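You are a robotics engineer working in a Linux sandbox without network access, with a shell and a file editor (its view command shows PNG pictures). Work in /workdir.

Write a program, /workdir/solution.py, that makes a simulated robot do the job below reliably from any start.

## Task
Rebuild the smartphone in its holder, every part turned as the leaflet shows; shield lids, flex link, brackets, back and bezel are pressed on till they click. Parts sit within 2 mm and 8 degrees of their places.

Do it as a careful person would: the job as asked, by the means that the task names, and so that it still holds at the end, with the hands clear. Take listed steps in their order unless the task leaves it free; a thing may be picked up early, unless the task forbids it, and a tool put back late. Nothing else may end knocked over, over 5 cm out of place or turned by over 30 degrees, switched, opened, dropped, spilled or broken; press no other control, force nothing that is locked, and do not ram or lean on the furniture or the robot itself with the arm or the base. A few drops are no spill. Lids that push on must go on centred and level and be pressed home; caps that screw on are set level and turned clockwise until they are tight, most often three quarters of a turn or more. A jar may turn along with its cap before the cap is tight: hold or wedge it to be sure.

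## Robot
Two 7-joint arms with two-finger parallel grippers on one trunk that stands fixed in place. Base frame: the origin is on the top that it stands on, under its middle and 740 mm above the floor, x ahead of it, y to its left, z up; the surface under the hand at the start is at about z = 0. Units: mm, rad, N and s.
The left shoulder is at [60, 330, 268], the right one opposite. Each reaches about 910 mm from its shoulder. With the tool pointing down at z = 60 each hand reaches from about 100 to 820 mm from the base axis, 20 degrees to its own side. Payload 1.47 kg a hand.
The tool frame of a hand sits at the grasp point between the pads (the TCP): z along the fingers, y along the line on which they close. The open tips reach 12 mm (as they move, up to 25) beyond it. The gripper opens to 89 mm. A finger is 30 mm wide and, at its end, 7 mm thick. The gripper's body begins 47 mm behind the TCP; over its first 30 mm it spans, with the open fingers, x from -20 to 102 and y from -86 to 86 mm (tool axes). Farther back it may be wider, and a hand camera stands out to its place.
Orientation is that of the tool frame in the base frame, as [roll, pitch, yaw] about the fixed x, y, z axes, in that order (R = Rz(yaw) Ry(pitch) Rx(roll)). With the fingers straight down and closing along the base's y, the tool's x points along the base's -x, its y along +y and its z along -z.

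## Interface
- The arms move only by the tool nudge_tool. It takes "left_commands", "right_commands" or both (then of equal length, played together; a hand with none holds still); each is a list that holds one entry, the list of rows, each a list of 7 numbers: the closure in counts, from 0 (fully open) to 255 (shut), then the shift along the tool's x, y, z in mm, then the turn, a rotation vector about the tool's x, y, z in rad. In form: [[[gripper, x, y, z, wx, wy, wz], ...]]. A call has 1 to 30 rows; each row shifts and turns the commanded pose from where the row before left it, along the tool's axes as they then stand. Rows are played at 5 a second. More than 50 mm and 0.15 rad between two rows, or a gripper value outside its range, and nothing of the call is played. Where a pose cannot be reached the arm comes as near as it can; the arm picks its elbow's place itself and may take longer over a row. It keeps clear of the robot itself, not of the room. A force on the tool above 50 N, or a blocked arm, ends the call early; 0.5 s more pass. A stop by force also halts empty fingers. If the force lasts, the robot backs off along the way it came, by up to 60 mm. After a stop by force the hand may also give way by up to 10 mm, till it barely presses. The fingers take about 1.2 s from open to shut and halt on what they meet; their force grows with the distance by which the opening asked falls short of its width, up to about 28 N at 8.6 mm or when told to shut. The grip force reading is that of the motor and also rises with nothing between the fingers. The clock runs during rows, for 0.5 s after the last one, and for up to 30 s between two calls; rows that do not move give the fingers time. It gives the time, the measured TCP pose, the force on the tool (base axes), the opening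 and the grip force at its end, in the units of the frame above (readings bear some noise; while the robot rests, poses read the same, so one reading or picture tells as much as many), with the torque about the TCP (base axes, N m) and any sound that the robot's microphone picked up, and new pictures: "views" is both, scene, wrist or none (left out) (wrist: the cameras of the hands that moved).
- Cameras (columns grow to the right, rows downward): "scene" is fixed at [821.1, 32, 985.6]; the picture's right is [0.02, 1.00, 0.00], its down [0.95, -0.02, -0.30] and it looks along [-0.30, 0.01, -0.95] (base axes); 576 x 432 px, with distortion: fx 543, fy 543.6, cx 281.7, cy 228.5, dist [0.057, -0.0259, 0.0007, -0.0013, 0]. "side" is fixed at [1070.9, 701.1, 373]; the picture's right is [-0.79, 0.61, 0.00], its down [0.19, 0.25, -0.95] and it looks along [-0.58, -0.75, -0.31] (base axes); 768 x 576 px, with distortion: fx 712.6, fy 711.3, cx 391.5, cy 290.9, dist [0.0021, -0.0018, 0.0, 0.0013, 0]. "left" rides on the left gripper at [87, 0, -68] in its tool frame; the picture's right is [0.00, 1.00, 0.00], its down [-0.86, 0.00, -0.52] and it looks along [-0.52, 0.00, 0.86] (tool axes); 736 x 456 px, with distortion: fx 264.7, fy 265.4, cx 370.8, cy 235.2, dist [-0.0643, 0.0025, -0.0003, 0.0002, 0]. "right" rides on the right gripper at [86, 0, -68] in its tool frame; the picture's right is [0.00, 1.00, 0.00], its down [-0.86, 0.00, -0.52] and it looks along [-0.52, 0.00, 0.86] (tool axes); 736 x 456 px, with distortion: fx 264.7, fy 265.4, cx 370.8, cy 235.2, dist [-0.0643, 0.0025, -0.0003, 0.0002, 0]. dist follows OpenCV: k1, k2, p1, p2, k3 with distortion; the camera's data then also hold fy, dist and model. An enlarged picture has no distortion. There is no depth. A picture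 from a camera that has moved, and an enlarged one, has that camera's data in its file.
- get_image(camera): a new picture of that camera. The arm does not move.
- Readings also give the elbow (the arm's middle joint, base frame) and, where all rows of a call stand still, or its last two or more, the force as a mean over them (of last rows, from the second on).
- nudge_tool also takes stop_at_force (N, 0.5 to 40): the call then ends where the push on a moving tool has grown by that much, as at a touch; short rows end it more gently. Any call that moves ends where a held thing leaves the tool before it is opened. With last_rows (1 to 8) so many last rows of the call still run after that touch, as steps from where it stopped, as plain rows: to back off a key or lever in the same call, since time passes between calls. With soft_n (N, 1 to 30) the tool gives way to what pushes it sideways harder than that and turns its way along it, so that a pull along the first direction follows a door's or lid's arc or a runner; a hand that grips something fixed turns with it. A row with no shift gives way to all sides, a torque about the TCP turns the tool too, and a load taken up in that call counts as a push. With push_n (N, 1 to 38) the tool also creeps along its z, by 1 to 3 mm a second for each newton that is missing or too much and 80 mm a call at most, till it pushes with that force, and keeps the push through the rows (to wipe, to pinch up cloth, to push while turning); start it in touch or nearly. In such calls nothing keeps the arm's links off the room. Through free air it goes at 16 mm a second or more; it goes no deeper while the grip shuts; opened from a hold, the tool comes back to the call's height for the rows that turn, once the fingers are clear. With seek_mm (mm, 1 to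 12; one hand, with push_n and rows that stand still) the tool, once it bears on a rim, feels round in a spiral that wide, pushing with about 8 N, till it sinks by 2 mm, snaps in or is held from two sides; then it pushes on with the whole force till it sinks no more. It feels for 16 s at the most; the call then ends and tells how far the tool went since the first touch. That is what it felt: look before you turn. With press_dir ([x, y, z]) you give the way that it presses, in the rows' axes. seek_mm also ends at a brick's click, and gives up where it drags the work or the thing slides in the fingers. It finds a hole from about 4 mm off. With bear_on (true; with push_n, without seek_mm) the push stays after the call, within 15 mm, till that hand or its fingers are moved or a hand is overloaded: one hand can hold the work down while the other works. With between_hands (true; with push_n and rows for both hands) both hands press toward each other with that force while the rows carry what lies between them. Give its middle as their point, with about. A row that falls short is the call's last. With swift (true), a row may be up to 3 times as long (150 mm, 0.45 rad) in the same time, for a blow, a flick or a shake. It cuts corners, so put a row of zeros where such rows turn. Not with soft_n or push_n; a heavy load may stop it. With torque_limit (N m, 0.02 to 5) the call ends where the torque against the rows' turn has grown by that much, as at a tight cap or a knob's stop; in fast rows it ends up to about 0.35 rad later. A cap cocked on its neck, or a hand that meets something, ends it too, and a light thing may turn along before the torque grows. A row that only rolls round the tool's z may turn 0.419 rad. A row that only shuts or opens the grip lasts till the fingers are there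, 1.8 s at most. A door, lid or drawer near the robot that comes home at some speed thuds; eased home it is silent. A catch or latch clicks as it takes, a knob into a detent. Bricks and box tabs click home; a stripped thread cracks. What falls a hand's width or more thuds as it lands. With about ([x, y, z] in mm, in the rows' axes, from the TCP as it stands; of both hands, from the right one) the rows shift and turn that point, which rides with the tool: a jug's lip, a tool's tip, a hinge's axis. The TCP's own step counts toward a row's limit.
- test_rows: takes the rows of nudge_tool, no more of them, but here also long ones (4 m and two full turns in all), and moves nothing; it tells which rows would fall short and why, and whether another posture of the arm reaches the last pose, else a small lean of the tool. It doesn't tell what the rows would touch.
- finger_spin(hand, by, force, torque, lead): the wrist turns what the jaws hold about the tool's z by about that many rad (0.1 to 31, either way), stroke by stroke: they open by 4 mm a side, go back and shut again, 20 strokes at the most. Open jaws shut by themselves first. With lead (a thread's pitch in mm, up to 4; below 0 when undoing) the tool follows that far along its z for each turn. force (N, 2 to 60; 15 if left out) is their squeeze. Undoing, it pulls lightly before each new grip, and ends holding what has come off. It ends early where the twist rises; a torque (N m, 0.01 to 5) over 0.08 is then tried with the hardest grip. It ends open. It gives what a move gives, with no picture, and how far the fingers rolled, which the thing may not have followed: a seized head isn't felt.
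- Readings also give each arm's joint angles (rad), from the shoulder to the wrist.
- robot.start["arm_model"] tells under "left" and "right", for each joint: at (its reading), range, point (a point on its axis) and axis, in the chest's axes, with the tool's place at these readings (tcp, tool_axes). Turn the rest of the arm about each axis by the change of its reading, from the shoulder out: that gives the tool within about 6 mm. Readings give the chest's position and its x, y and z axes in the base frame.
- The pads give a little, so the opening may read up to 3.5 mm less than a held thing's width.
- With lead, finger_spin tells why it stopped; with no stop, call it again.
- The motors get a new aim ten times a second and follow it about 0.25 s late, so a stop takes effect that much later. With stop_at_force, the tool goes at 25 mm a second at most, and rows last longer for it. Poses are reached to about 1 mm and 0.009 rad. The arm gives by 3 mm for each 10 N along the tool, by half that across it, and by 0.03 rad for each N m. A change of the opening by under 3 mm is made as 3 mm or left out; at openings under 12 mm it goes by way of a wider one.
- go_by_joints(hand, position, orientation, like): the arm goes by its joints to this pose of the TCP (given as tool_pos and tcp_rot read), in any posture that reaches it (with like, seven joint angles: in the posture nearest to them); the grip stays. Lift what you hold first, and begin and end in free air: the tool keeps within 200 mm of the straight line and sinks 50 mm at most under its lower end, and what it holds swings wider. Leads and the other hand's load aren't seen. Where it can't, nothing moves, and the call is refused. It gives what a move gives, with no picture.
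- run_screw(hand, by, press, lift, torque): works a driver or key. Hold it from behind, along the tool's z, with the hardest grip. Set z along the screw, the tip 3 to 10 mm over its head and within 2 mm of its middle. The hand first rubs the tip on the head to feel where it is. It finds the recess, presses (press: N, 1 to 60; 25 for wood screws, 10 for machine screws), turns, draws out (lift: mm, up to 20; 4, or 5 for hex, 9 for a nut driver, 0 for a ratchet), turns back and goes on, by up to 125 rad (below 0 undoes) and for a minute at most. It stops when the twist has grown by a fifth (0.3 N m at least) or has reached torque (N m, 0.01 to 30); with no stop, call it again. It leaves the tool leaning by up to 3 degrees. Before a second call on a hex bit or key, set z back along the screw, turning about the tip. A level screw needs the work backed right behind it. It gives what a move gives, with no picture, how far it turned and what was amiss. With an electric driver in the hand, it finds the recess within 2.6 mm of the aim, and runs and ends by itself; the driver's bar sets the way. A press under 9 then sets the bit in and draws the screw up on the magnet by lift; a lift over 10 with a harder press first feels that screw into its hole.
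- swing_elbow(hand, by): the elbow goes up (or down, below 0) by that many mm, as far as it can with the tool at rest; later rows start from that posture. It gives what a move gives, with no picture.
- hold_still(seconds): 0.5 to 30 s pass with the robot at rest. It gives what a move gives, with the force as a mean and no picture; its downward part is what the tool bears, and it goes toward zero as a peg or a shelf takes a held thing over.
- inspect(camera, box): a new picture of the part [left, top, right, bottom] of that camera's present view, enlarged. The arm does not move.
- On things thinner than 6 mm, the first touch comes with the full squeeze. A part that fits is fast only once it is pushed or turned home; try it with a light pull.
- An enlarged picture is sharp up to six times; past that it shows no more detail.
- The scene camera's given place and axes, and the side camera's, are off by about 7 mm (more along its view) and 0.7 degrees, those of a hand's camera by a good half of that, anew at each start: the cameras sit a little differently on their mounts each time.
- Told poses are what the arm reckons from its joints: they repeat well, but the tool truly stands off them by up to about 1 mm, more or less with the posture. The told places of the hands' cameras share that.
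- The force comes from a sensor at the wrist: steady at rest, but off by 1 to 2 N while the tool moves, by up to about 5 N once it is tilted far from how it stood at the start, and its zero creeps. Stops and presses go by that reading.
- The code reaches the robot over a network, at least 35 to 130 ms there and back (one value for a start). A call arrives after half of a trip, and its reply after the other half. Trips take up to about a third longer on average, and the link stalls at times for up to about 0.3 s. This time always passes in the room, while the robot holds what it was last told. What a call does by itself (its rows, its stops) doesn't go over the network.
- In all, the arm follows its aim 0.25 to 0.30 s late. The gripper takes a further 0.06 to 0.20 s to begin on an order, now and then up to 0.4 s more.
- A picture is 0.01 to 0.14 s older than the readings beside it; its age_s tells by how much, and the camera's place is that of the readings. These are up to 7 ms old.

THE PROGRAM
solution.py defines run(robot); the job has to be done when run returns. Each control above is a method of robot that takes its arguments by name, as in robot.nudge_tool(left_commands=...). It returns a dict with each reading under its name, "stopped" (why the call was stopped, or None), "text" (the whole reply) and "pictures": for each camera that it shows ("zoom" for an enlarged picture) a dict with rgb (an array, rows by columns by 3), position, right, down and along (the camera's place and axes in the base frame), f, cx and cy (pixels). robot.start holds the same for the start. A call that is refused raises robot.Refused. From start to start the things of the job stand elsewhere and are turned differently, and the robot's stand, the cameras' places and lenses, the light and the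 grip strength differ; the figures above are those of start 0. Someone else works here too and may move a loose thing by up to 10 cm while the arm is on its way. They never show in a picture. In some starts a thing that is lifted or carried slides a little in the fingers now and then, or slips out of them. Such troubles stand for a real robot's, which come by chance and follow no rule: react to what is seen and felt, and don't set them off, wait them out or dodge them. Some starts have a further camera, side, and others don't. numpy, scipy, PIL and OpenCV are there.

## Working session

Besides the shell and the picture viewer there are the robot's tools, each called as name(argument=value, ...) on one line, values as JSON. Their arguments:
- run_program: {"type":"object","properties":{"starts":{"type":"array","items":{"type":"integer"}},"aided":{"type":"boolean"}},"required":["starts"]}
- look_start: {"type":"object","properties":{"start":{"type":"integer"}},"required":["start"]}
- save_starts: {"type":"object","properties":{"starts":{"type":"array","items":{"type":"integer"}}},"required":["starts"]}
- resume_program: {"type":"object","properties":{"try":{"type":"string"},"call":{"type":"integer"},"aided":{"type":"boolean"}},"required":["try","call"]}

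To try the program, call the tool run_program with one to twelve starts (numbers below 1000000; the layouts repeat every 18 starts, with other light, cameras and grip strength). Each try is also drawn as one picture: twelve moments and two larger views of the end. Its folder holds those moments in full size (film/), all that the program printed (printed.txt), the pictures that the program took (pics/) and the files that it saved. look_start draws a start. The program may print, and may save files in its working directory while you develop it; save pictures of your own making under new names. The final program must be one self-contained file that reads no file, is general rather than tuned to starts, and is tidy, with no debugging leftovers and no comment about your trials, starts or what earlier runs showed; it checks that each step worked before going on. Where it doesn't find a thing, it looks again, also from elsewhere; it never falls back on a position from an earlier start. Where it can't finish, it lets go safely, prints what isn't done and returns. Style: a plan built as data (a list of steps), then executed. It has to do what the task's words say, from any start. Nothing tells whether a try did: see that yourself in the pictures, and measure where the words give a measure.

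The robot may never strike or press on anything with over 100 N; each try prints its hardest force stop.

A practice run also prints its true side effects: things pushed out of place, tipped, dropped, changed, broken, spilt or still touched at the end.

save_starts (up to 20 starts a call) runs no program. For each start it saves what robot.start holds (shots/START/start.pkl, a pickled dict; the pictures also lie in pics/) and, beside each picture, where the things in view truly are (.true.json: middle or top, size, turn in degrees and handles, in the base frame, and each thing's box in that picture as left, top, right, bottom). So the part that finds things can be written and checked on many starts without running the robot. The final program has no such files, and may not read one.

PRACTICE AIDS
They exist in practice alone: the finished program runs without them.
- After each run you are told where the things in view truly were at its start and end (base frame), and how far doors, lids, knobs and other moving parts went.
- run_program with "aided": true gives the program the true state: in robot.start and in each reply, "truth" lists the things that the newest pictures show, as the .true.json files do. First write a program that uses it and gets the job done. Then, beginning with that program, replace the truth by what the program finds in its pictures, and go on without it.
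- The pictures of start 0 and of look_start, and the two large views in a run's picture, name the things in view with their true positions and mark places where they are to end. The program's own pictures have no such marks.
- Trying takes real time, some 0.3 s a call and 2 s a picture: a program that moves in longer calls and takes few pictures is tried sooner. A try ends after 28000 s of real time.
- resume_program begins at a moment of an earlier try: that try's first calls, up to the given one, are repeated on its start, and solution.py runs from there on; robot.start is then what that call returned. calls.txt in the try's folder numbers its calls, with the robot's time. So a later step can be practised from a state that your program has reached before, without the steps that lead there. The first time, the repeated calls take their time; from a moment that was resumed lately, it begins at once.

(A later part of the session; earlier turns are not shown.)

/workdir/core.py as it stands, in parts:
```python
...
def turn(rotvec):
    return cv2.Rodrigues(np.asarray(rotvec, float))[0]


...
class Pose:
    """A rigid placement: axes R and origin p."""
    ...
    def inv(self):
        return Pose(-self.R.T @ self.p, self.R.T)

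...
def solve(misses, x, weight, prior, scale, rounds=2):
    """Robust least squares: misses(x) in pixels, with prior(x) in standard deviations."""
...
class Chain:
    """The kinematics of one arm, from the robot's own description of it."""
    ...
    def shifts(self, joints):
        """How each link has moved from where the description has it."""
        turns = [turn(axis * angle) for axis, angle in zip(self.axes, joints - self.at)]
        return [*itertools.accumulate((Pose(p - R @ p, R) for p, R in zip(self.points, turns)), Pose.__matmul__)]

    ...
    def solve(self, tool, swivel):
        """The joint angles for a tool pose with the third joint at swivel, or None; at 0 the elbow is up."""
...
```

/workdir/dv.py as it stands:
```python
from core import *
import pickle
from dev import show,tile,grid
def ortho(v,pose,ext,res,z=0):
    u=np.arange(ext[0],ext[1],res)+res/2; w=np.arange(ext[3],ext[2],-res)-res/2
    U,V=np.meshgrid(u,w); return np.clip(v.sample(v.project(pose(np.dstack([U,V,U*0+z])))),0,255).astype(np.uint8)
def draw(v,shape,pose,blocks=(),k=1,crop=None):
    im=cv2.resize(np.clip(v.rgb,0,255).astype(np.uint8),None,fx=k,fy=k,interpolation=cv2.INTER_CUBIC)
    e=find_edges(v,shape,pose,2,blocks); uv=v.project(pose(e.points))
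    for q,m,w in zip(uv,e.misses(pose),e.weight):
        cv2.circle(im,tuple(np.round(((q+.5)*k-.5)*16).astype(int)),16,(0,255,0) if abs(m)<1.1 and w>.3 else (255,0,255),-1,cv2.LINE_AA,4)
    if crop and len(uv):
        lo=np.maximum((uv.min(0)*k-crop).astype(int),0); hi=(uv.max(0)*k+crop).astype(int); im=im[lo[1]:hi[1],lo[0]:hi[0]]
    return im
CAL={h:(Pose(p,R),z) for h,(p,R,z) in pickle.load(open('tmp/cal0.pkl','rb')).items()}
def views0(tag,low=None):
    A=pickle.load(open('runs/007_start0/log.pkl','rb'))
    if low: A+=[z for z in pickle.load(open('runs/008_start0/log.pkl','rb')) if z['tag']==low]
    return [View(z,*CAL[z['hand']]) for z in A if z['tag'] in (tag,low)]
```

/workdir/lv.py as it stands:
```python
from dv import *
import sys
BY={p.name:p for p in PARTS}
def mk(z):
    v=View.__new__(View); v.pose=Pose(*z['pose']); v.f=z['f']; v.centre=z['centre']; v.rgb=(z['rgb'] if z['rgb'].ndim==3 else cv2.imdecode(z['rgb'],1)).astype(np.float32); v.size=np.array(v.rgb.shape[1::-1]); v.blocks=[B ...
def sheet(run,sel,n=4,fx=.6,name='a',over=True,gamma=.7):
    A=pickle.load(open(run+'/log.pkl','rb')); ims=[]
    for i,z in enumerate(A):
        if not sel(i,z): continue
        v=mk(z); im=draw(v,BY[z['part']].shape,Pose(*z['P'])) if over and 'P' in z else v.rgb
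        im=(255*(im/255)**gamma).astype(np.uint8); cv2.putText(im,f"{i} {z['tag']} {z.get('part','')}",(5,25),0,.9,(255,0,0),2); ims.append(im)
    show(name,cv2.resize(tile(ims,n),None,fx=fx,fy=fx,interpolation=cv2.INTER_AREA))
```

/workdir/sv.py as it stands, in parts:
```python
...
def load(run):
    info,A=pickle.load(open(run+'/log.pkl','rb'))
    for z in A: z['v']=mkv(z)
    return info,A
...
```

run_program(starts=[19,20,23,27])

```text
start 19: the program ran to its end; ended at 1288 s after 972 calls; force stops 0; side effects: none; picture: runs/029_start19/film.png
truly, at the start (base frame, mm): clamped phone frame middle [485.0, 0.0, 18.0], turned 90.0 degrees; main camera middle [628.0, -169.0, 7.0], turned -64.0 degrees; wide camera middle [644.0, 85.0, 7.0], turned 28.0 degrees; front camera middle [615.0, -264.0, 7.0], turned -157.0 degrees; earpiece middle [443.0, -205.0, 9.0], turned -171.0 degrees; ringer module middle [633.0, 8.0, 7.0], turned 166.0 degrees; headphone jack middle [659.0, -50.0, 7.0], turned 116.0 degrees; vibration unit middle [582.0, 211.0, 7.0], turned -32.0 degrees; antenna module middle [679.0, -222.0, 4.0], turned -34.0 degrees; fingerprint sensor middle [622.0, -346.0, 7.0], turned 163.0 degrees; green main board middle [530.0, -170.0, 15.0], turned 90.0 degrees; blue charging board middle [546.0, 140.0, 16.0], turned 90.0 degrees; smartphone battery middle [565.0, -270.0, 16.0], turned 90.0 degrees; large shield lid middle [610.0, -130.0, 15.0], turned 90.0 degrees; small shield lid middle [610.0, -190.0, 15.0], turned 90.0 degrees; main flex link middle [480.0, 210.0, 14.0], turned 90.0 degrees
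truly, at the end (base frame, mm): clamped phone frame middle [485.0, 0.0, 18.0], turned 90.0 degrees; main camera middle [426.0, -20.0, 31.0], turned -180.0 degrees; wide camera middle [426.0, -5.0, 31.0], turned 90.0 degrees; front camera middle [426.0, 8.0, 31.0], turned -89.0 degrees; earpiece middle [426.0, 20.0, 31.0], turned -91.0 degrees; ringer module middle [542.0, -20.0, 31.0], turned -90.0 degrees; headphone jack middle [542.0, 19.0, 31.0], turned 89.0 degrees; vibration unit middle [520.0, 23.0, 31.0], turned 90.0 degrees; antenna module middle [499.0, 23.0, 31.0], turned 90.0 degrees; fingerprint sensor middle [479.0, 23.0, 31.0], turned -90.0 degrees; green main board middle [451.0, 0.0, 30.0], turned 90.0 degrees; blue charging board middle [542.0, 0.0, 31.0], turned 90.0 degrees; smartphone battery middle [500.0, -8.0, 32.0], turned 91.0 degrees; large shield lid middle [610.0, -130.0, 15.0], turned 90.0 degrees; small shield lid middle [610.0, -190.0, 15.0], turned 90.0 degrees; main flex link middle [480.0, 210.0, 14.0], turned 90.0 degrees
 127.3 -127.3   -0. ] seat True lift 3.5 4.7 pitch 0.0
[196][197]  refit [-0.28  0.26  0.  ] 0.74
  above wanted 1.98
SETBACK the fingers met something
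== battery 1173.9
[198][199]  close battery [500.11  -8.7   31.97] [('battery', ([500.52,  -8.4 ,  32.49]), 0, (0.84))]
 choose right cost 18.91 6.5 w 60 tool [ 0.    0.   22.27] [180.  -0.   0.] seat True lift 4.5 5.7 pitch 0.0
[200][201]  refit [ 0.15 -0.47  0.  ] 0.78
  above wanted 1.11
SETBACK the fingers met something
== battery 1192.0
[202][203]  close battery [500.52  -8.4   32.49] [('battery', ([500.27,  -8.55,  32.34]), 0, (0.84))]
 choose right cost 20.68 5.5 w 42 tool [ 0.    0.   25.12] [ 127.3 -127.3   -0. ] seat True lift 3.5 4.7 pitch 0.0
[204][205]  refit [ 0.   -0.02 -0.  ] 0.75
  above wanted 1.61
SETBACK the fingers met something
== battery 1210.5
[206][207]  close battery [500.27  -8.55  32.34] [('battery', ([500.38,  -8.5 ,  32.26]), 0, (0.84))]
 choose right cost 23.35 6.5 w 60 tool [ 0.    0.   22.27] [180.  -0.   0.] seat True lift 4.5 5.7 pitch 0.0
[208][209]  refit [ 0.19 -0.77 -0.  ] 0.82
  above wanted 1.35
SETBACK the fingers met something
== battery 1230.2
[210][211]  close battery [500.38  -8.5   32.26] [('battery', ([500.45,  -8.74,  32.08]), 0, (0.89))]
 choose right cost 25.14 5.5 w 42 tool [ 0.    0.   25.12] [ 127.3 -127.3   -0. ] seat True lift 3.5 4.7 pitch 0.0
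[212][213]  refit [-0.55  0.14  0.  ] 0.74
  above wanted 1.76
SETBACK the fingers met something
== battery 1249.1
[214][215]  close battery [500.45  -8.74  32.08] [('battery', ([500.28,  -8.63,  32.12]), 0, (0.84))]
 choose right cost 27.61 6.5 w 60 tool [ 0.    0.   22.27] [180.  -0.   0.] seat True lift 4.5 5.7 pitch 0.0
[216][217]  refit [ 0.18 -0.58 -0.  ] 0.79
  above wanted 1.39
SETBACK the fingers met something
== battery 1267.5
[218][219]  close battery [500.28  -8.63  32.12] [('battery', ([500.45,  -8.42,  32.39]), 0, (0.85))]
 choose right cost 28.55 5.5 w 42 tool [ 0.    0.   25.12] [ 127.3 -127.3   -0. ] seat True lift 3.5 4.7 pitch 0.0
[220][221]  refit [ 0.12 -0.02 -0.  ] 0.72
  above wanted 1.76
SETBACK the fingers met something
STEP SETBACK the fingers met something
Could not fit the battery: the fingers met something.
Not done: fit the battery; check the parts in the frame; fit the small shield lid; fit the large shield lid; fit the flex link; check the parts in the frame; fit the black bracket; fit the silver bracket; check the parts in the frame; fit the back; fit the bezel
real 1427 cpu 146

start 20: the program ran to its end; ended at 1567 s after 1192 calls; force stops 0; side effects: none; picture: runs/029_start20/film.png
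truly, at the start (base frame, mm): clamped phone frame middle [534.0, 82.0, 18.0], turned -74.0 degrees; main camera middle [352.0, 64.0, 7.0], turned 83.0 degrees; wide camera middle [356.0, 117.0, 7.0], turned 11.0 degrees; front camera middle [502.0, -184.0, 7.0], turned -60.0 degrees; earpiece middle [370.0, 18.0, 7.0], turned 24.0 degrees; ringer module middle [438.0, 197.0, 7.0], turned -34.0 degrees; headphone jack middle [582.0, 212.0, 7.0], turned 146.0 degrees; vibration unit middle [637.0, 406.0, 7.0], turned 72.0 degrees; antenna module middle [619.0, -45.0, 7.0], turned -45.0 degrees; fingerprint sensor middle [384.0, -252.0, 7.0], turned -178.0 degrees; green main board middle [530.0, -70.0, 15.0], turned 90.0 degrees; blue charging board middle [546.0, 240.0, 16.0], turned 90.0 degrees; smartphone battery middle [565.0, -170.0, 16.0], turned 90.0 degrees; large shield lid middle [610.0, -30.0, 15.0], turned 90.0 degrees; small shield lid middle [610.0, -90.0, 15.0], turned 90.0 degrees; main flex link middle [480.0, 310.0, 14.0], turned 90.0 degrees
truly, at the end (base frame, mm): clamped phone frame middle [534.0, 82.0, 18.0], turned -74.0 degrees; main camera middle [586.0, 118.0, 31.0], turned -163.0 degrees; wide camera middle [590.0, 103.0, 31.0], turned 106.0 degrees; front camera middle [593.0, 91.0, 31.0], turned 106.0 degrees; earpiece middle [597.0, 78.0, 31.0], turned 107.0 degrees; ringer module middle [474.0, 85.0, 31.0], turned -74.0 degrees; headphone jack middle [485.0, 47.0, 31.0], turned 106.0 degrees; vibration unit middle [507.0, 50.0, 31.0], turned -74.0 degrees; antenna module middle [527.0, 55.0, 31.0], turned -73.0 degrees; fingerprint sensor middle [547.0, 61.0, 31.0], turned -74.0 degrees; green main board middle [567.0, 91.0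, 30.0], turned -74.0 degrees; blue charging board middle [479.0, 66.0, 31.0], turned -74.0 degrees; smartphone battery middle [518.0, 83.0, 31.0], turned -74.0 degrees; large shield lid middle [568.0, 105.0, 33.0], turned 107.0 degrees; small shield lid middle [576.0, 79.0, 33.0], turned 106.0 degrees; main flex link middle [520.0, 78.0, 33.0], turned -74.0 degrees
619.27, 501.48,   5.91]), 0, (0.67))]
[245]  close bezel [616.89 494.32   5.48] [('bezel', ([619.26, 501.57,   5.45]), 180, (0.66))]
 choose left cost 0.83 0.42 w 33 tool [  0.17  10.   -21.21] [-0.3 -0.3 90. ] seat False lift 0.0 0.0 pitch 1.25
[246][247]  refit [-0.35  0.29 -0.  ] 0.98
  touch True 0.09 [0.1 1.4 2.5]
  depth error -0.17
  shut 32.8 17.6 [2.5 3.1 2.5]
 aside 0.53 [611.8  475.94  29.33] [-96.3 -72.2 -69.4]
  down True [0.1  0.06 0.67] [3.6 4.6 2.1] [ 0.36  0.78 -0.29  1.93 -1.45  1.03  2.64]
== bezel 1448.9
[248][249]  close bezel [617.06 493.95   5.48] [('bezel', ([619.44, 501.2 ,   5.54]), 0, (0.66))]
[250]  close bezel [617.06 493.95   5.48] [('bezel', ([619.53, 501.15,   5.51]), 179, (0.71))]
 choose left cost 0.82 0.41 w 33 tool [ -0.07   9.69 -21.53] [-0.5  0.7 90. ] seat False lift 0.0 0.0 pitch 1.25
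[251][252]  refit [-0.59  0.49 -0.  ] 1.0
  touch True -0.05 [0.6 1.5 2.5]
  depth error 0.19
  shut 32.8 18.7 [0.7 1.6 2.9]
 aside 0.53 [611.65 476.12  29.12] [-96.3 -72.2 -69.4]
  down True [-0.05 -0.12  1.08] [2.7 4.1 2.8] [ 0.35  0.78 -0.29  1.93 -1.45  1.04  2.64]
== bezel 1492.4
[253][254]  close bezel [616.85 493.81   5.48] [('bezel', ([619.2 , 500.82,   5.38]), 0, (0.63))]
[255]  close bezel [616.85 493.81   5.48] [('bezel', ([619.31, 500.89,   5.47]), 0, (0.67))]
 choose left cost 2.27 1.93 w 17 tool [-3.    0.   24.46] [180.  -0.   0.] seat True lift 1.9 -inf pitch 0.0
[256][257]  refit [-0.02 -0.09 -0.  ] 1.0
  touch True -0.03 [0.  1.5 2.7]
  depth error -0.44
[258]  refit [0.01 0.22 0.  ] 0.96
  shut 17.2 16.0 [0.3 1.4 2.8]
[259]  held [-0.1   0.26  0.  ] [-0.04 -0.11  0.12] 0.93 17.2
[260]  held [ 0.07 -0.09  0.  ] [ 0.02  0.08 -0.09] 0.87 16.8
   frame [-0.43  1.19  0.02] 0.01 0.96
[261]  steered [-0.1   0.33  2.99] [ 1.7  0.2 -0.2]
     down [0.24 0.39 1.69] 0.46 2.5
  steered [-0.04  0.03  3.5 ] [ 0.7 -0.1  0.3]
     down [-0.02  0.12  1.3 ] 0.2 2.2
   frame [ 0.09 -0.3   0.01] 0.02 0.98
[262]  seat bezel [-1.2   0.18  0.01] [0.3 1.1 0.2] 1.24 0.7
     touch 1.0 [-0.4  0.1  2.3] False
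     press 0.9 [-2.3  0.8  6. ] False 
     press 0.8 [-1.8  0.8  8.1] False 
     press 0.6 [-3.5  1.4 11.5] False 
     press 0.6 [-3.3  0.7 12.7] False 
     press 0.5 [-3.3  1.5 15.6] False 
     press 0.4 [-3.7  1.1 18.2] False 
      TEXT 1559.7 heard: snap
     press -0.5 [-2.8  0.8 19.5] True 
   frame [ 0.12 -0.21  0.02] 0.02 1.0
[263]  seat bezel [-0.4  -0.06 -0.3 ] [0.3 0.3 0.3] 0.44 0.78
The phone is rebuilt.
real 1792 cpu 148

start 23: the program ran to its end; ended at 422 s after 266 calls; force stops 0; side effects: handset wide on the floor; picture: runs/029_start23/film.png
truly, at the start (base frame, mm): clamped phone frame middle [533.0, 82.0, 18.0], turned -96.0 degrees; main camera middle [349.0, 126.0, 7.0], turned 3.0 degrees; wide camera middle [688.0, 15.0, 3.0], turned 85.0 degrees; front camera middle [592.0, -220.0, 7.0], turned -4.0 degrees; earpiece middle [371.0, 240.0, 7.0], turned -140.0 degrees; ringer module middle [366.0, 282.0, 7.0], turned 156.0 degrees; headphone jack middle [580.0, 469.0, 7.0], turned -141.0 degrees; vibration unit middle [634.0, 395.0, 7.0], turned -80.0 degrees; antenna module middle [532.0, -108.0, 7.0], turned -66.0 degrees; fingerprint sensor middle [633.0, -152.0, 7.0], turned 115.0 degrees; green main board middle [530.0, -70.0, 15.0], turned 90.0 degrees; blue charging board middle [546.0, 240.0, 16.0], turned 90.0 degrees; smartphone battery middle [565.0, -170.0, 16.0], turned 90.0 degrees; large shield lid middle [610.0, -30.0, 15.0], turned 90.0 degrees; small shield lid middle [610.0, -90.0, 15.0], turned 90.0 degrees; main flex link middle [480.0, 310.0, 14.0], turned 90.0 degrees
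truly, at the end (base frame, mm): clamped phone frame middle [533.0, 82.0, 18.0], turned -96.0 degrees; main camera middle [349.0, 126.0, 7.0], turned 3.0 degrees; wide camera middle [717.0, 340.0, -737.0], turned 24.0 degrees; front camera middle [591.0, 68.0, 31.0], turned 84.0 degrees; earpiece middle [590.0, 56.0, 31.0], turned 84.0 degrees; ringer module middle [367.0, 282.0, 7.0], turned 156.0 degrees; headphone jack middle [580.0, 469.0, 7.0], turned -141.0 degrees; vibration unit middle [634.0, 395.0, 7.0], turned -80.0 degrees; antenna module middle [532.0, -108.0, 7.0], turned -66.0 degrees; fingerprint sensor middle [633.0, -152.0, 7.0], turned 115.0 degrees; green main board middle [530.0, -70.0, 15.0], turned 90.0 degrees; blue charging board middle [546.0, 240.0, 16.0], turned 90.0 degrees; smartphone battery middle [565.0, -170.0, 16.0], turned 90.0 degrees; large shield lid middle [610.0, -30.0, 15.0], turned 90.0 degrees; small shield lid middle [610.0, -90.0, 15.0], turned 90.0 degrees; main flex link middle [480.0, 310.0, 14.0], turned 90.0 degrees
 365.2 stopped in row 4 (left hand): the arm was blocked (forearm on something outside); the commanded pose is now the measured one
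SETBACK the left arm was stopped: stopped in row 4 (left hand): the arm was blocked (forearm on something outside); the commanded pose is now the measured one
 aside 0.04 [615.21 183.1   33.53] [178.5 -23.2   0. ]
  down True [ 0.39 -0.3  -2.93] [-0.9  0.2  2.4] [ 0.47  0.62 -0.24  1.79  0.21  0.75 -0.13]
== wide camera 379.2
[64][65]  close wide camera [605.42 185.63   7.73] [('wide came', ([606.35, 184.67,   7.57]), 0, (0.23))]
[66]  close wide camera [605.42 185.63   7.73] [('wide came', ([606.98, 184.59,   7.37]), 178, (0.72))]
 choose left cost 0.43 0.43 w 12 tool [ -0.21   9.11 -21.83] [-1.3  2.  90. ] seat False lift 0.0 0.0 pitch 1.25
[67][68]  refit [0.66 1.19 0.  ] 0.79
  touch True 0.73 [-0.8  0.1  2.5]
  depth error -0.04
  shut 12.0 16.4 [ 0.2  0.1 -0.2]
 aside 0.17 [608.93 191.43  28.7 ] [138.5 -17.3  99.9]
      TEXT 413.8 the left forearm leant on something, up to 37 N
      TEXT 413.8 stopped in row 4 (left hand): the arm was blocked (forearm on something outside); the commanded pose is now the measured one
SETBACK the left arm was stopped: stopped in row 4 (left hand): the arm was blocked (forearm on something outside); the commanded pose is now the measured one
 aside 0.04 [614.83 183.75  33.24] [178.5 -23.2   0. ]
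      TEXT 415.3 the left forearm leant on something, up to 16 N
      TEXT 417.2 heard: thud
      TEXT 417.2 stopped (left hand): the held thing left the tool; the commanded pose is now the measured one
STEP SETBACK the left arm was stopped: stopped (left hand): the held thing left the tool; the commanded pose is now the measured one
Could not fit the wide camera: the left arm was stopped: stopped (left hand): the held thing left the tool; the commanded pose is now the measured one.
Not done: fit the wide camera; fit the main camera; check the parts in the frame; fit the charging board; fit the headphone jack; fit the ringer; check the parts in the frame; fit the vibration unit; fit the antenna; fit the fingerprint sensor; check the parts in the frame; fit the main board; check the parts in the frame; fit the battery; check the parts in the frame; fit the small shield lid; fit the large shield lid; fit the flex link; check the parts in the frame; fit the black bracket; fit the silver bracket; check the parts in the frame; fit the back; fit the bezel
      TEXT 420.3 heard: thud
real 527 cpu 119

start 27: the program ran to its end; ended at 345 s after 194 calls; force stops 0; side effects: none; picture: runs/029_start27/film.png
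truly, at the start (base frame, mm): clamped phone frame middle [488.0, -64.0, 18.0], turned 89.0 degrees; main camera middle [406.0, 84.0, 7.0], turned -129.0 degrees; wide camera middle [658.0, -252.0, 7.0], turned -163.0 degrees; front camera middle [473.0, -326.0, 7.0], turned 134.0 degrees; earpiece middle [676.0, -23.0, 6.0], turned -126.0 degrees; ringer module middle [365.0, 83.0, 7.0], turned 144.0 degrees; headphone jack middle [618.0, -27.0, 7.0], turned -122.0 degrees; vibration unit middle [348.0, 266.0, 7.0], turned -39.0 degrees; antenna module middle [571.0, -196.0, 7.0], turned -123.0 degrees; fingerprint sensor middle [481.0, -219.0, 7.0], turned 110.0 degrees; green main board middle [530.0, -170.0, 15.0], turned 90.0 degrees; blue charging board middle [546.0, 140.0, 16.0], turned 90.0 degrees; smartphone battery middle [565.0, -270.0, 16.0], turned 90.0 degrees; large shield lid middle [610.0, -130.0, 15.0], turned 90.0 degrees; small shield lid middle [610.0, -190.0, 15.0], turned 90.0 degrees; main flex link middle [480.0, 210.0, 14.0], turned 90.0 degrees
truly, at the end (base frame, mm): 
, (0.57))]
 choose right cost 2.42 0.44 w 9 tool [-23.6    0.35  12.27] [126.2  -1.  127.5] seat False lift 0.0 0.0 pitch 1.25
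[46][47]  refit [-0.3  -0.49 -0.  ] 0.65
  touch True 3.63 [-0.4 -0.3  2.3]
  depth error 0.34
  shut 9.4 21.1 [-0.1  0.2 -0.1]
 aside 0.72 [599.65  37.67  27.26] [132.4 -28.7  95.5]
  down True [-0.05 -0.07  2.84] [-0.3  0.   1.8] [ 0.92  0.93 -0.02  1.6  -1.56  1.16  2.49]
== earpiece 296.0
[48][49]  close earpiece [616.91  29.99   6.69] [('earpiece', ([616.2 ,  30.76,   6.96]), 0, (0.39))]
[50]  close earpiece [616.91  29.99   6.69] [('earpiece', ([616.15,  30.82,   6.78]), 176, (0.78))]
 choose left cost 0.77 0.56 w 12 tool [ -1.29 -10.69 -20.84] [ -3.8   1.1 -90. ] seat False lift 0.0 0.0 pitch 1.25
[51][52]  refit [-0.94 -0.14  0.  ] 0.74
  touch True 0.76 [-0.5  0.3  2.3]
  depth error -0.19
  shut 11.9 15.5 [ 0.1 -0.2 -0.1]
 aside 0.2 [600.62  50.75  27.66] [130.6 -31.8  94.2]
      TEXT 337.1 the left forearm leant on something, up to 40 N
      TEXT 337.1 hardest press of base, trunk or arm so far: 34 N
      TEXT 337.1 stops so far: 1
      TEXT 337.1 stopped in row 3 (left hand): the arm was blocked (forearm on something outside); the commanded pose is now the measured one
SETBACK the left arm was stopped: stopped in row 3 (left hand): the arm was blocked (forearm on something outside); the commanded pose is now the measured one
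 aside 0.02 [602.34  49.44  30.57] [174.9 -42.6   0. ]
      TEXT 341.1 heard: thud
      TEXT 341.1 stopped (left hand): the held thing left the tool; the commanded pose is now the measured one
STEP SETBACK the left arm was stopped: stopped (left hand): the held thing left the tool; the commanded pose is now the measured one
Could not fit the earpiece: the left arm was stopped: stopped (left hand): the held thing left the tool; the commanded pose is now the measured one.
Not done: fit the earpiece; fit the front camera; fit the wide camera; fit the main camera; check the parts in the frame; fit the charging board; fit the headphone jack; fit the ringer; check the parts in the frame; fit the vibration unit; fit the antenna; fit the fingerprint sensor; check the parts in the frame; fit the main board; check the parts in the frame; fit the battery; check the parts in the frame; fit the small shield lid; fit the large shield lid; fit the flex link; check the parts in the frame; fit the black bracket; fit the silver bracket; check the parts in the frame; fit the back; fit the bezel
real 452 cpu 132
```

```bash
cd /workdir
grep -n -m1 -A32 "== battery" runs/029_start19/printed.txt | cut -c1-170; echo; grep -n -A30 -m1 "== wide" runs/029_start23/printed.txt | cut -c1-200; grep -n "leaflet" runs/029_start2[37]/printed.txt | cut -c1-200
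```

```text
335:== battery 1043.6
336-[171][172]  close battery [ 565.11 -270.07   15.27] [('battery', ([ 565.01, -270.22,   15.99]), 0, (0.91))]
337- choose right cost 5.5 5.5 w 42 tool [ 0.    0.   25.12] [ 127.3 -127.3   -0. ] seat True lift 3.5 4.7 pitch 0.0
338-[173][174]  refit [ 0.26 -0.08 -0.  ] 0.93
339-  touch True 0.18 [-0.1  1.   2.5]
340-  depth error -0.4
341-[175]  refit [-0.05 -0.03 -0.  ] 0.97
342-  shut 42.0 17.4 [0.5 0.3 0.1]
343-[176]  held [-0.02  0.25  0.01] [-0.18  0.22 -0.09] 0.97 42.0
344-      TEXT 1070.4 stopped (right hand): the held thing left the tool; the commanded pose is now the measured one
345-SETBACK the right arm was stopped: stopped (right hand): the held thing left the tool; the commanded pose is now the measured one
346-== battery 1074.0
347-[177][178]  close battery [499.6   -6.57  33.06] [('battery', ([500.57,  -8.51,  32.25]), 0, (0.85))]
348- choose right cost 8.87 5.51 w 42 tool [-0.   -1.5  25.12] [ 127.3 -127.3   -0. ] seat True lift 3.5 4.7 pitch 0.0
349-[179][180]  refit [-0.53 -0.04  0.  ] 0.72
350-  above wanted 1.9
351-SETBACK the fingers met something
352-== battery 1093.3
353-[181][182]  close battery [500.57  -8.51  32.25] [('battery', ([500.22,  -8.41,  32.2 ]), 0, (0.84))]
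354- choose right cost 11.51 6.5 w 60 tool [ 0.    0.   22.27] [180.  -0.   0.] seat True lift 4.5 5.7 pitch 0.0
355-[183][184]  refit [ 0.33 -1.13 -0.  ] 0.82
356-  above wanted 1.2
357-SETBACK the fingers met something
358-== battery 1111.9
359-[185][186]  close battery [500.22  -8.41  32.2 ] [('battery', ([500.64,  -8.31,  32.68]), 0, (0.84))]
360- choose right cost 11.98 5.5 w 42 tool [ 0.    0.   25.12] [ 127.3 -127.3   -0. ] seat True lift 3.5 4.7 pitch 0.0
361-[187][188]  refit [-0.14 -0.3  -0.  ] 0.73
362-  above wanted 1.27
363-SETBACK the fingers met something
364-== battery 1131.1
365-[189][190]  close battery [500.64  -8.31  32.68] [('battery', ([500.27,  -8.34,  32.3 ]), 0, (0.7))]
366-[191]  close battery [500.64  -8.31  32.68] [('battery', ([500.47,  -8.41,  32.96]), 0, (0.7))]
367- choose right cost 14.03 6.5 w 60 tool [ 0.    0.   22.27] [180.  -0.   0.] seat True lift 4.5 5.7 pitch 0.0

62:== wide camera 295.6
63-[56][57]  close wide camera [ 456.54 -100.93    5.84] [('small shi', ([ 457.06, -100.83,    9.85]), 0, (0.25))]
64-[58]  close wide camera [ 456.54 -100.93    5.84] [('vibration', ([ 455.7 , -100.58,   12.89]), 164, (0.44))]
65-[59][60]  close wide camera [686.66  14.69   4.59] [('wide came', ([687.99,  13.88,   1.73]), 0, (0.21))]
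66-[61]  close wide camera [686.66  14.69   4.59] [('wide came', ([688.82,  14.14,   1.91]), 175, (0.56))]
67- choose left cost 1.47 0.63 w 12 tool [  1.86 -11.25 -20.41] [  1.1  -5.9 -89.8] seat False lift 0.0 0.0 pitch 1.25
68-[62][63]  refit [-0.78 -2.17  0.  ] 0.83
69-  touch True 2.79 [-0.4 -0.1  2.6]
70-  depth error -0.23
71-  shut 12.0 15.4 [-0.1 -0.2  0.1]
72- aside 1.16 [609.19 190.82  29.13] [138.5 -17.3  99.9]
73-      TEXT 365.2 the left forearm leant on something, up to 43 N
74-      TEXT 365.2 hardest press of base, trunk or arm so far: 39 N
75-      TEXT 365.2 stops so far: 1
76-      TEXT 365.2 stopped in row 4 (left hand): the arm was blocked (forearm on something outside); the commanded pose is now the measured one
77-SETBACK the left arm was stopped: stopped in row 4 (left hand): the arm was blocked (forearm on something outside); the commanded pose is now the measured one
78- aside 0.04 [615.21 183.1   33.53] [178.5 -23.2   0. ]
79-  down True [ 0.39 -0.3  -2.93] [-0.9  0.2  2.4] [ 0.47  0.62 -0.24  1.79  0.21  0.75 -0.13]
80-== wide camera 379.2
81-[64][65]  close wide camera [605.42 185.63   7.73] [('wide came', ([606.35, 184.67,   7.57]), 0, (0.23))]
82-[66]  close wide camera [605.42 185.63   7.73] [('wide came', ([606.98, 184.59,   7.37]), 178, (0.72))]
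83- choose left cost 0.43 0.43 w 12 tool [ -0.21   9.11 -21.83] [-1.3  2.  90. ] seat False lift 0.0 0.0 pitch 1.25
84-[67][68]  refit [0.66 1.19 0.  ] 0.79
85-  touch True 0.73 [-0.8  0.1  2.5]
86-  depth error -0.04
87-  shut 12.0 16.4 [ 0.2  0.1 -0.2]
88- aside 0.17 [608.93 191.43  28.7 ] [138.5 -17.3  99.9]
89-      TEXT 413.8 the left forearm leant on something, up to 37 N
90-      TEXT 413.8 stopped in row 4 (left hand): the arm was blocked (forearm on something outside); the commanded pose is now the measured one
91-SETBACK the left arm was stopped: stopped in row 4 (left hand): the arm was blocked (forearm on something outside); the commanded pose is now the measured one
92- aside 0.04 [614.83 183.75  33.24] [178.5 -23.2   0. ]
runs/029_start23/printed.txt:1:leaflet [221.94 -17.76 136.49] [45.8 46.8 82.3] 0.99
runs/029_start27/printed.txt:1:leaflet [207.32   4.76 138.57] [44.4 49.7 88. ] 0.97
```

View /workdir/runs/029_start20/film.png

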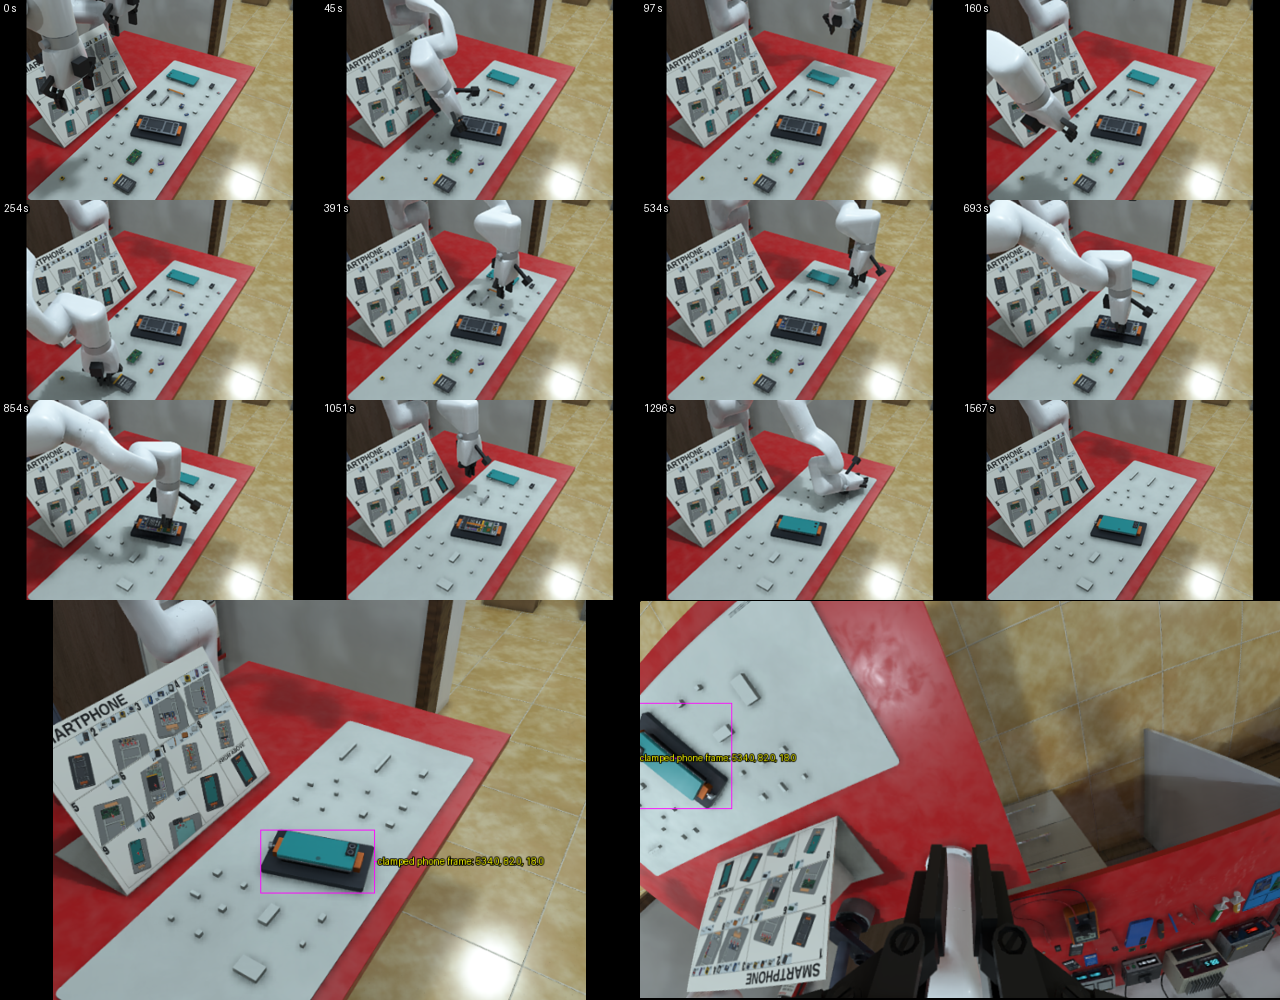

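```bash
cd /workdir && grep -n "36[0-9]\.\|35[5-9]\." runs/029_start23/calls.txt | cut -c1-420 | tail -6; cat > t1.py <<'E'
from lv import *
np.set_printoptions(precision=1,suppress=True,linewidth=200)
for s,side,p,rv in ((5,'left',[609.19,190.82,29.13],[138.5,-17.3,99.9]),(9,'left',[600.62,50.75,27.66],[130.6,-31.8,94.2]),(2,'left',[611.8,475.94,29.33],[-96.3,-72.2,-69.4]),(9,'right',[599.65,37.67,27.26],[132.4,-28.7,95.5])):
    st=pickle.load(open(f'shots/{s}/start.pkl','rb')); c=Chain(st,side); T=Pose(p,turn(np.radians(rv)))
    q=c.solve(T,0); sh=c.shifts(q); print(side,q,'z',T.R[:,2])
    for k,(m,pt,ax) in enumerate(zip(sh,c.points,c.axes)):
        if k>2: print('  J',k+1,m(pt),m.R@ax, 'in tool',T.inv(m(pt)))
E
python t1.py; grep -n -m1 -A22 "== bezel" runs/029_start20/printed.txt | cut -c1-170
```

```text
226:226 358.3 s nudge_tool
227:227 360.4 s go_by_joints
228:228 363.1 s go_by_joints
229:229 365.2 s nudge_tool
230:230 366.4 s nudge_tool
231:231 369.2 s go_by_joints
left [ 0.2  1.   0.   2.3 -0.  -1.4  0. ] z [ 0.9 -0.2 -0.3]
  J 4 [325.8 263.  384.5] [0.2 1.  0. ] in tool [ 245.     0.1 -389.6]
  J 5 [359.  254.6  34.9] [ 0.1 -0.   1. ] in tool [ -75.9   -0.1 -246.8]
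  J 6 [359.  254.6  34.9] [ 0.2  1.  -0. ] in tool [ -75.9   -0.1 -246.8]
  J 7 [471.4 225.9  76.4] [-0.9  0.2  0.3] in tool [   0.    -0.  -149.8]
left [ 0.5  1.   0.   2.1 -0.  -1.3 -0. ] z [ 0.8 -0.4 -0.3]
  J 4 [306.3 202.8 377.1] [0.5 0.9 0. ] in tool [ 227.    -0.2 -424.7]
  J 5 [371.1 169.3  33.7] [ 0. -0.  1.] in tool [ -75.9    0.1 -247. ]
  J 6 [371.1 169.3  33.7] [0.5 0.9 0. ] in tool [ -75.9    0.1 -247. ]
  J 7 [474.3 116.1  75.1] [-0.8  0.4  0.3] in tool [   0.2   -0.  -149.9]
left [ 0.1  0.8  0.   1.9 -1.6  1.2  2.7] z [ 0.3  0.9 -0.3]
  J 4 [298.4 304.8 444.2] [ 0.1  1.  -0. ] in tool [ 313.8 -252.8 -370.4]
  J 5 [518.1 281.6 171.2] [-0.4  0.   0.9] in tool [  67.3  -35.4 -246.8]
  J 6 [518.1 281.6 171.2] [ 0.9 -0.1  0.4] in tool [  67.3  -35.4 -246.8]
  J 7 [571.9 339.5  76.7] [-0.3 -0.9  0.3] in tool [  -0.    -0.1 -149.8]
right [ 0.9  0.9  0.   1.6 -1.6  1.2  2.5] z [ 0.9 -0.4 -0.3]
  J 4 [ 224.8 -119.5  398.9] [-0.8  0.6  0. ] in tool [ 265.5  298.3 -379.3]
  J 5 [384.9  85.  162.6] [ 0.4  0.5 -0.8] in tool [  60.6   45.9 -246.8]
  J 6 [384.9  85.  162.6] [-0.5 -0.6 -0.6] in tool [  60.6   45.9 -246.8]
  J 7 [470.3  96.6  74.5] [ 0.9 -0.4 -0.3] in tool [  -0.    -0.  -149.8]
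448:== bezel 1168.4
449-[213][214]  close bezel [596.94 427.42  12.02] [('bezel', ([595.46, 428.75,  14.59]), 0, (0.68))]
450-[215]  close bezel [596.94 427.42  12.02] [('bezel', ([595.46, 428.74,  14.66]), 179, (0.73))]
451- choose left cost 0.5 0.41 w 33 tool [  0.06  10.33 -21.27] [ 0.5 -0.8 90. ] seat False lift 0.0 0.0 pitch 1.25
452-[216][217]  refit [0.22 0.05 0.  ] 0.98
453-  touch True -0.1 [0.2 1.2 2.2]
454-  depth error 0.32
455-  shut 32.8 18.1 [ 0.7  1.6 -0.1]
456- aside 0.95 [611.45 476.48  29.6 ] [-96.3 -72.2 -69.4]
457-  down True [ 0.55 -0.08  0.8 ] [2.7 3.5 1.9] [ 0.36  0.78 -0.3   1.93 -1.45  1.03  2.65]
458-== bezel 1208.1
459-[218][219]  close bezel [617.6  493.87   5.48] [('bezel', ([619.57, 500.87,   5.8 ]), 0, (0.67))]
460-[220]  close bezel [617.6  493.87   5.48] [('bezel', ([619.77, 500.81,   5.17]), 180, (0.61))]
461- choose left cost 0.83 0.41 w 33 tool [ -0.1   10.06 -21.26] [ 0.3  0.1 90. ] seat False lift 0.0 0.0 pitch 1.25
462-[221][222]  refit [-0.28  0.39 -0.  ] 1.0
463-  touch True 0.23 [0.  1.2 2.4]
464-  depth error -0.28
465-  shut 32.8 16.8 [0.5 1.4 2.8]
466- aside 0.53 [611.15 475.84  29.03] [-96.3 -72.2 -69.4]
467-  down True [ 0.35 -0.54  1.17] [3.9 2.6 2.2] [ 0.36  0.78 -0.29  1.93 -1.45  1.04  2.65]
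468-== bezel 1252.5
469-[223][224]  close bezel [617.33 493.4    5.48] [('bezel', ([619.15, 500.56,   5.55]), 0, (0.64))]
470-[225]  close bezel [617.33 493.4    5.48] [('bezel', ([619.19, 500.54,   5.36]), 180, (0.7))]
```

View /workdir/runs/029_start23/film.png

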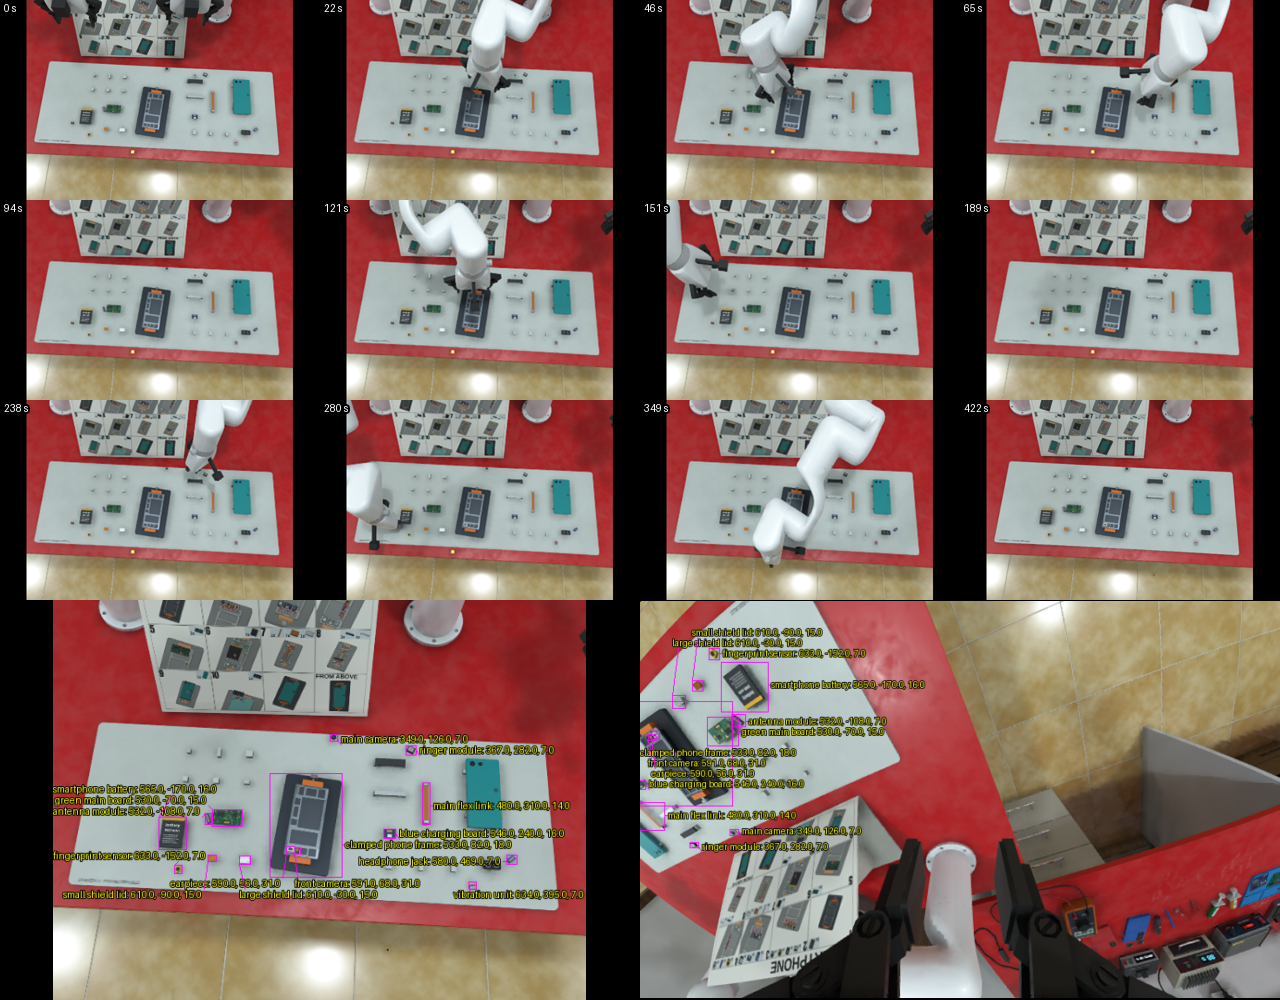

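```bash
cd /workdir && awk '$2>1055 && $2<1076' runs/029_start19/calls.txt; for s in 19 20; do echo; grep "SETBACK\|TEXT\|aside" runs/029_start$s/printed.txt | grep -v snap | cut -c1-120 | head -14; done; cat > t1.py <<'E'
from lv import *
sheet('runs/029_start19',lambda i,z:i in(175,176,177,178,179,180),n=3,fx=.8,over=False)
E
python t1.py
```

```text
791 1055.5 s nudge_tool
792 1059.1 s nudge_tool
793 1060.3 s nudge_tool
794 1061.5 s nudge_tool
795 1062.8 s nudge_tool
796 1064.0 s nudge_tool
797 1064.0 s inspect
798 1065.5 s nudge_tool
799 1066.7 s nudge_tool
800 1067.9 s nudge_tool
801 1067.9 s inspect
802 1068.7 s nudge_tool
803 1070.4 s go_by_joints
804 1071.8 s nudge_tool
805 1073.0 s nudge_tool
806 1074.0 s nudge_tool
807 1075.5 s go_by_joints

 aside 0.64 [ 415.92 -302.68   34.19] [179.9   6.9   0. ]
      TEXT 307.5 stopped (right hand): the held thing left the tool; the commanded pose is now the measured one
SETBACK the right arm was stopped: stopped (right hand): the held thing left the tool; the commanded pose is now the mea
SETBACK the fingers met something
 aside 1.26 [ 527.55 -115.03   28.03] [-132.2  -29.   -95.4]
      TEXT 366.2 the right forearm leant on something, up to 58 N
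      TEXT 366.2 hardest press of base, trunk or arm so far: 57 N
      TEXT 366.2 stops so far: 1
      TEXT 366.2 stopped in row 5 (right hand): the arm was blocked (forearm on something outside); the commanded pose i
      TEXT 367.4 the right forearm leant on something, up to 10 N
      TEXT 368.4 the right forearm leant on something, up to 20 N
      TEXT 369.6 the right forearm leant on something, up to 16 N
      TEXT 370.8 the right forearm leant on something, up to 16 N
 aside 0.71 [ 527.49 -114.24   27.63] [-132.2  -29.   -95.4]

 aside 1.29 [ 598.95 -243.24   31.17] [179.4  14.4   0. ]
 aside 0.95 [611.45 476.48  29.6 ] [-96.3 -72.2 -69.4]
 aside 0.53 [611.15 475.84  29.03] [-96.3 -72.2 -69.4]
 aside 0.52 [611.49 476.09  29.85] [-96.3 -72.2 -69.4]
SETBACK the fingers lost it
 aside 0.57 [611.73 475.09  36.97] [-96.3 -72.2 -69.4]
 aside 0.63 [612.14 475.85  29.18] [-96.3 -72.2 -69.4]
 aside 0.53 [611.8  475.94  29.33] [-96.3 -72.2 -69.4]
 aside 0.53 [611.65 476.12  29.12] [-96.3 -72.2 -69.4]
```

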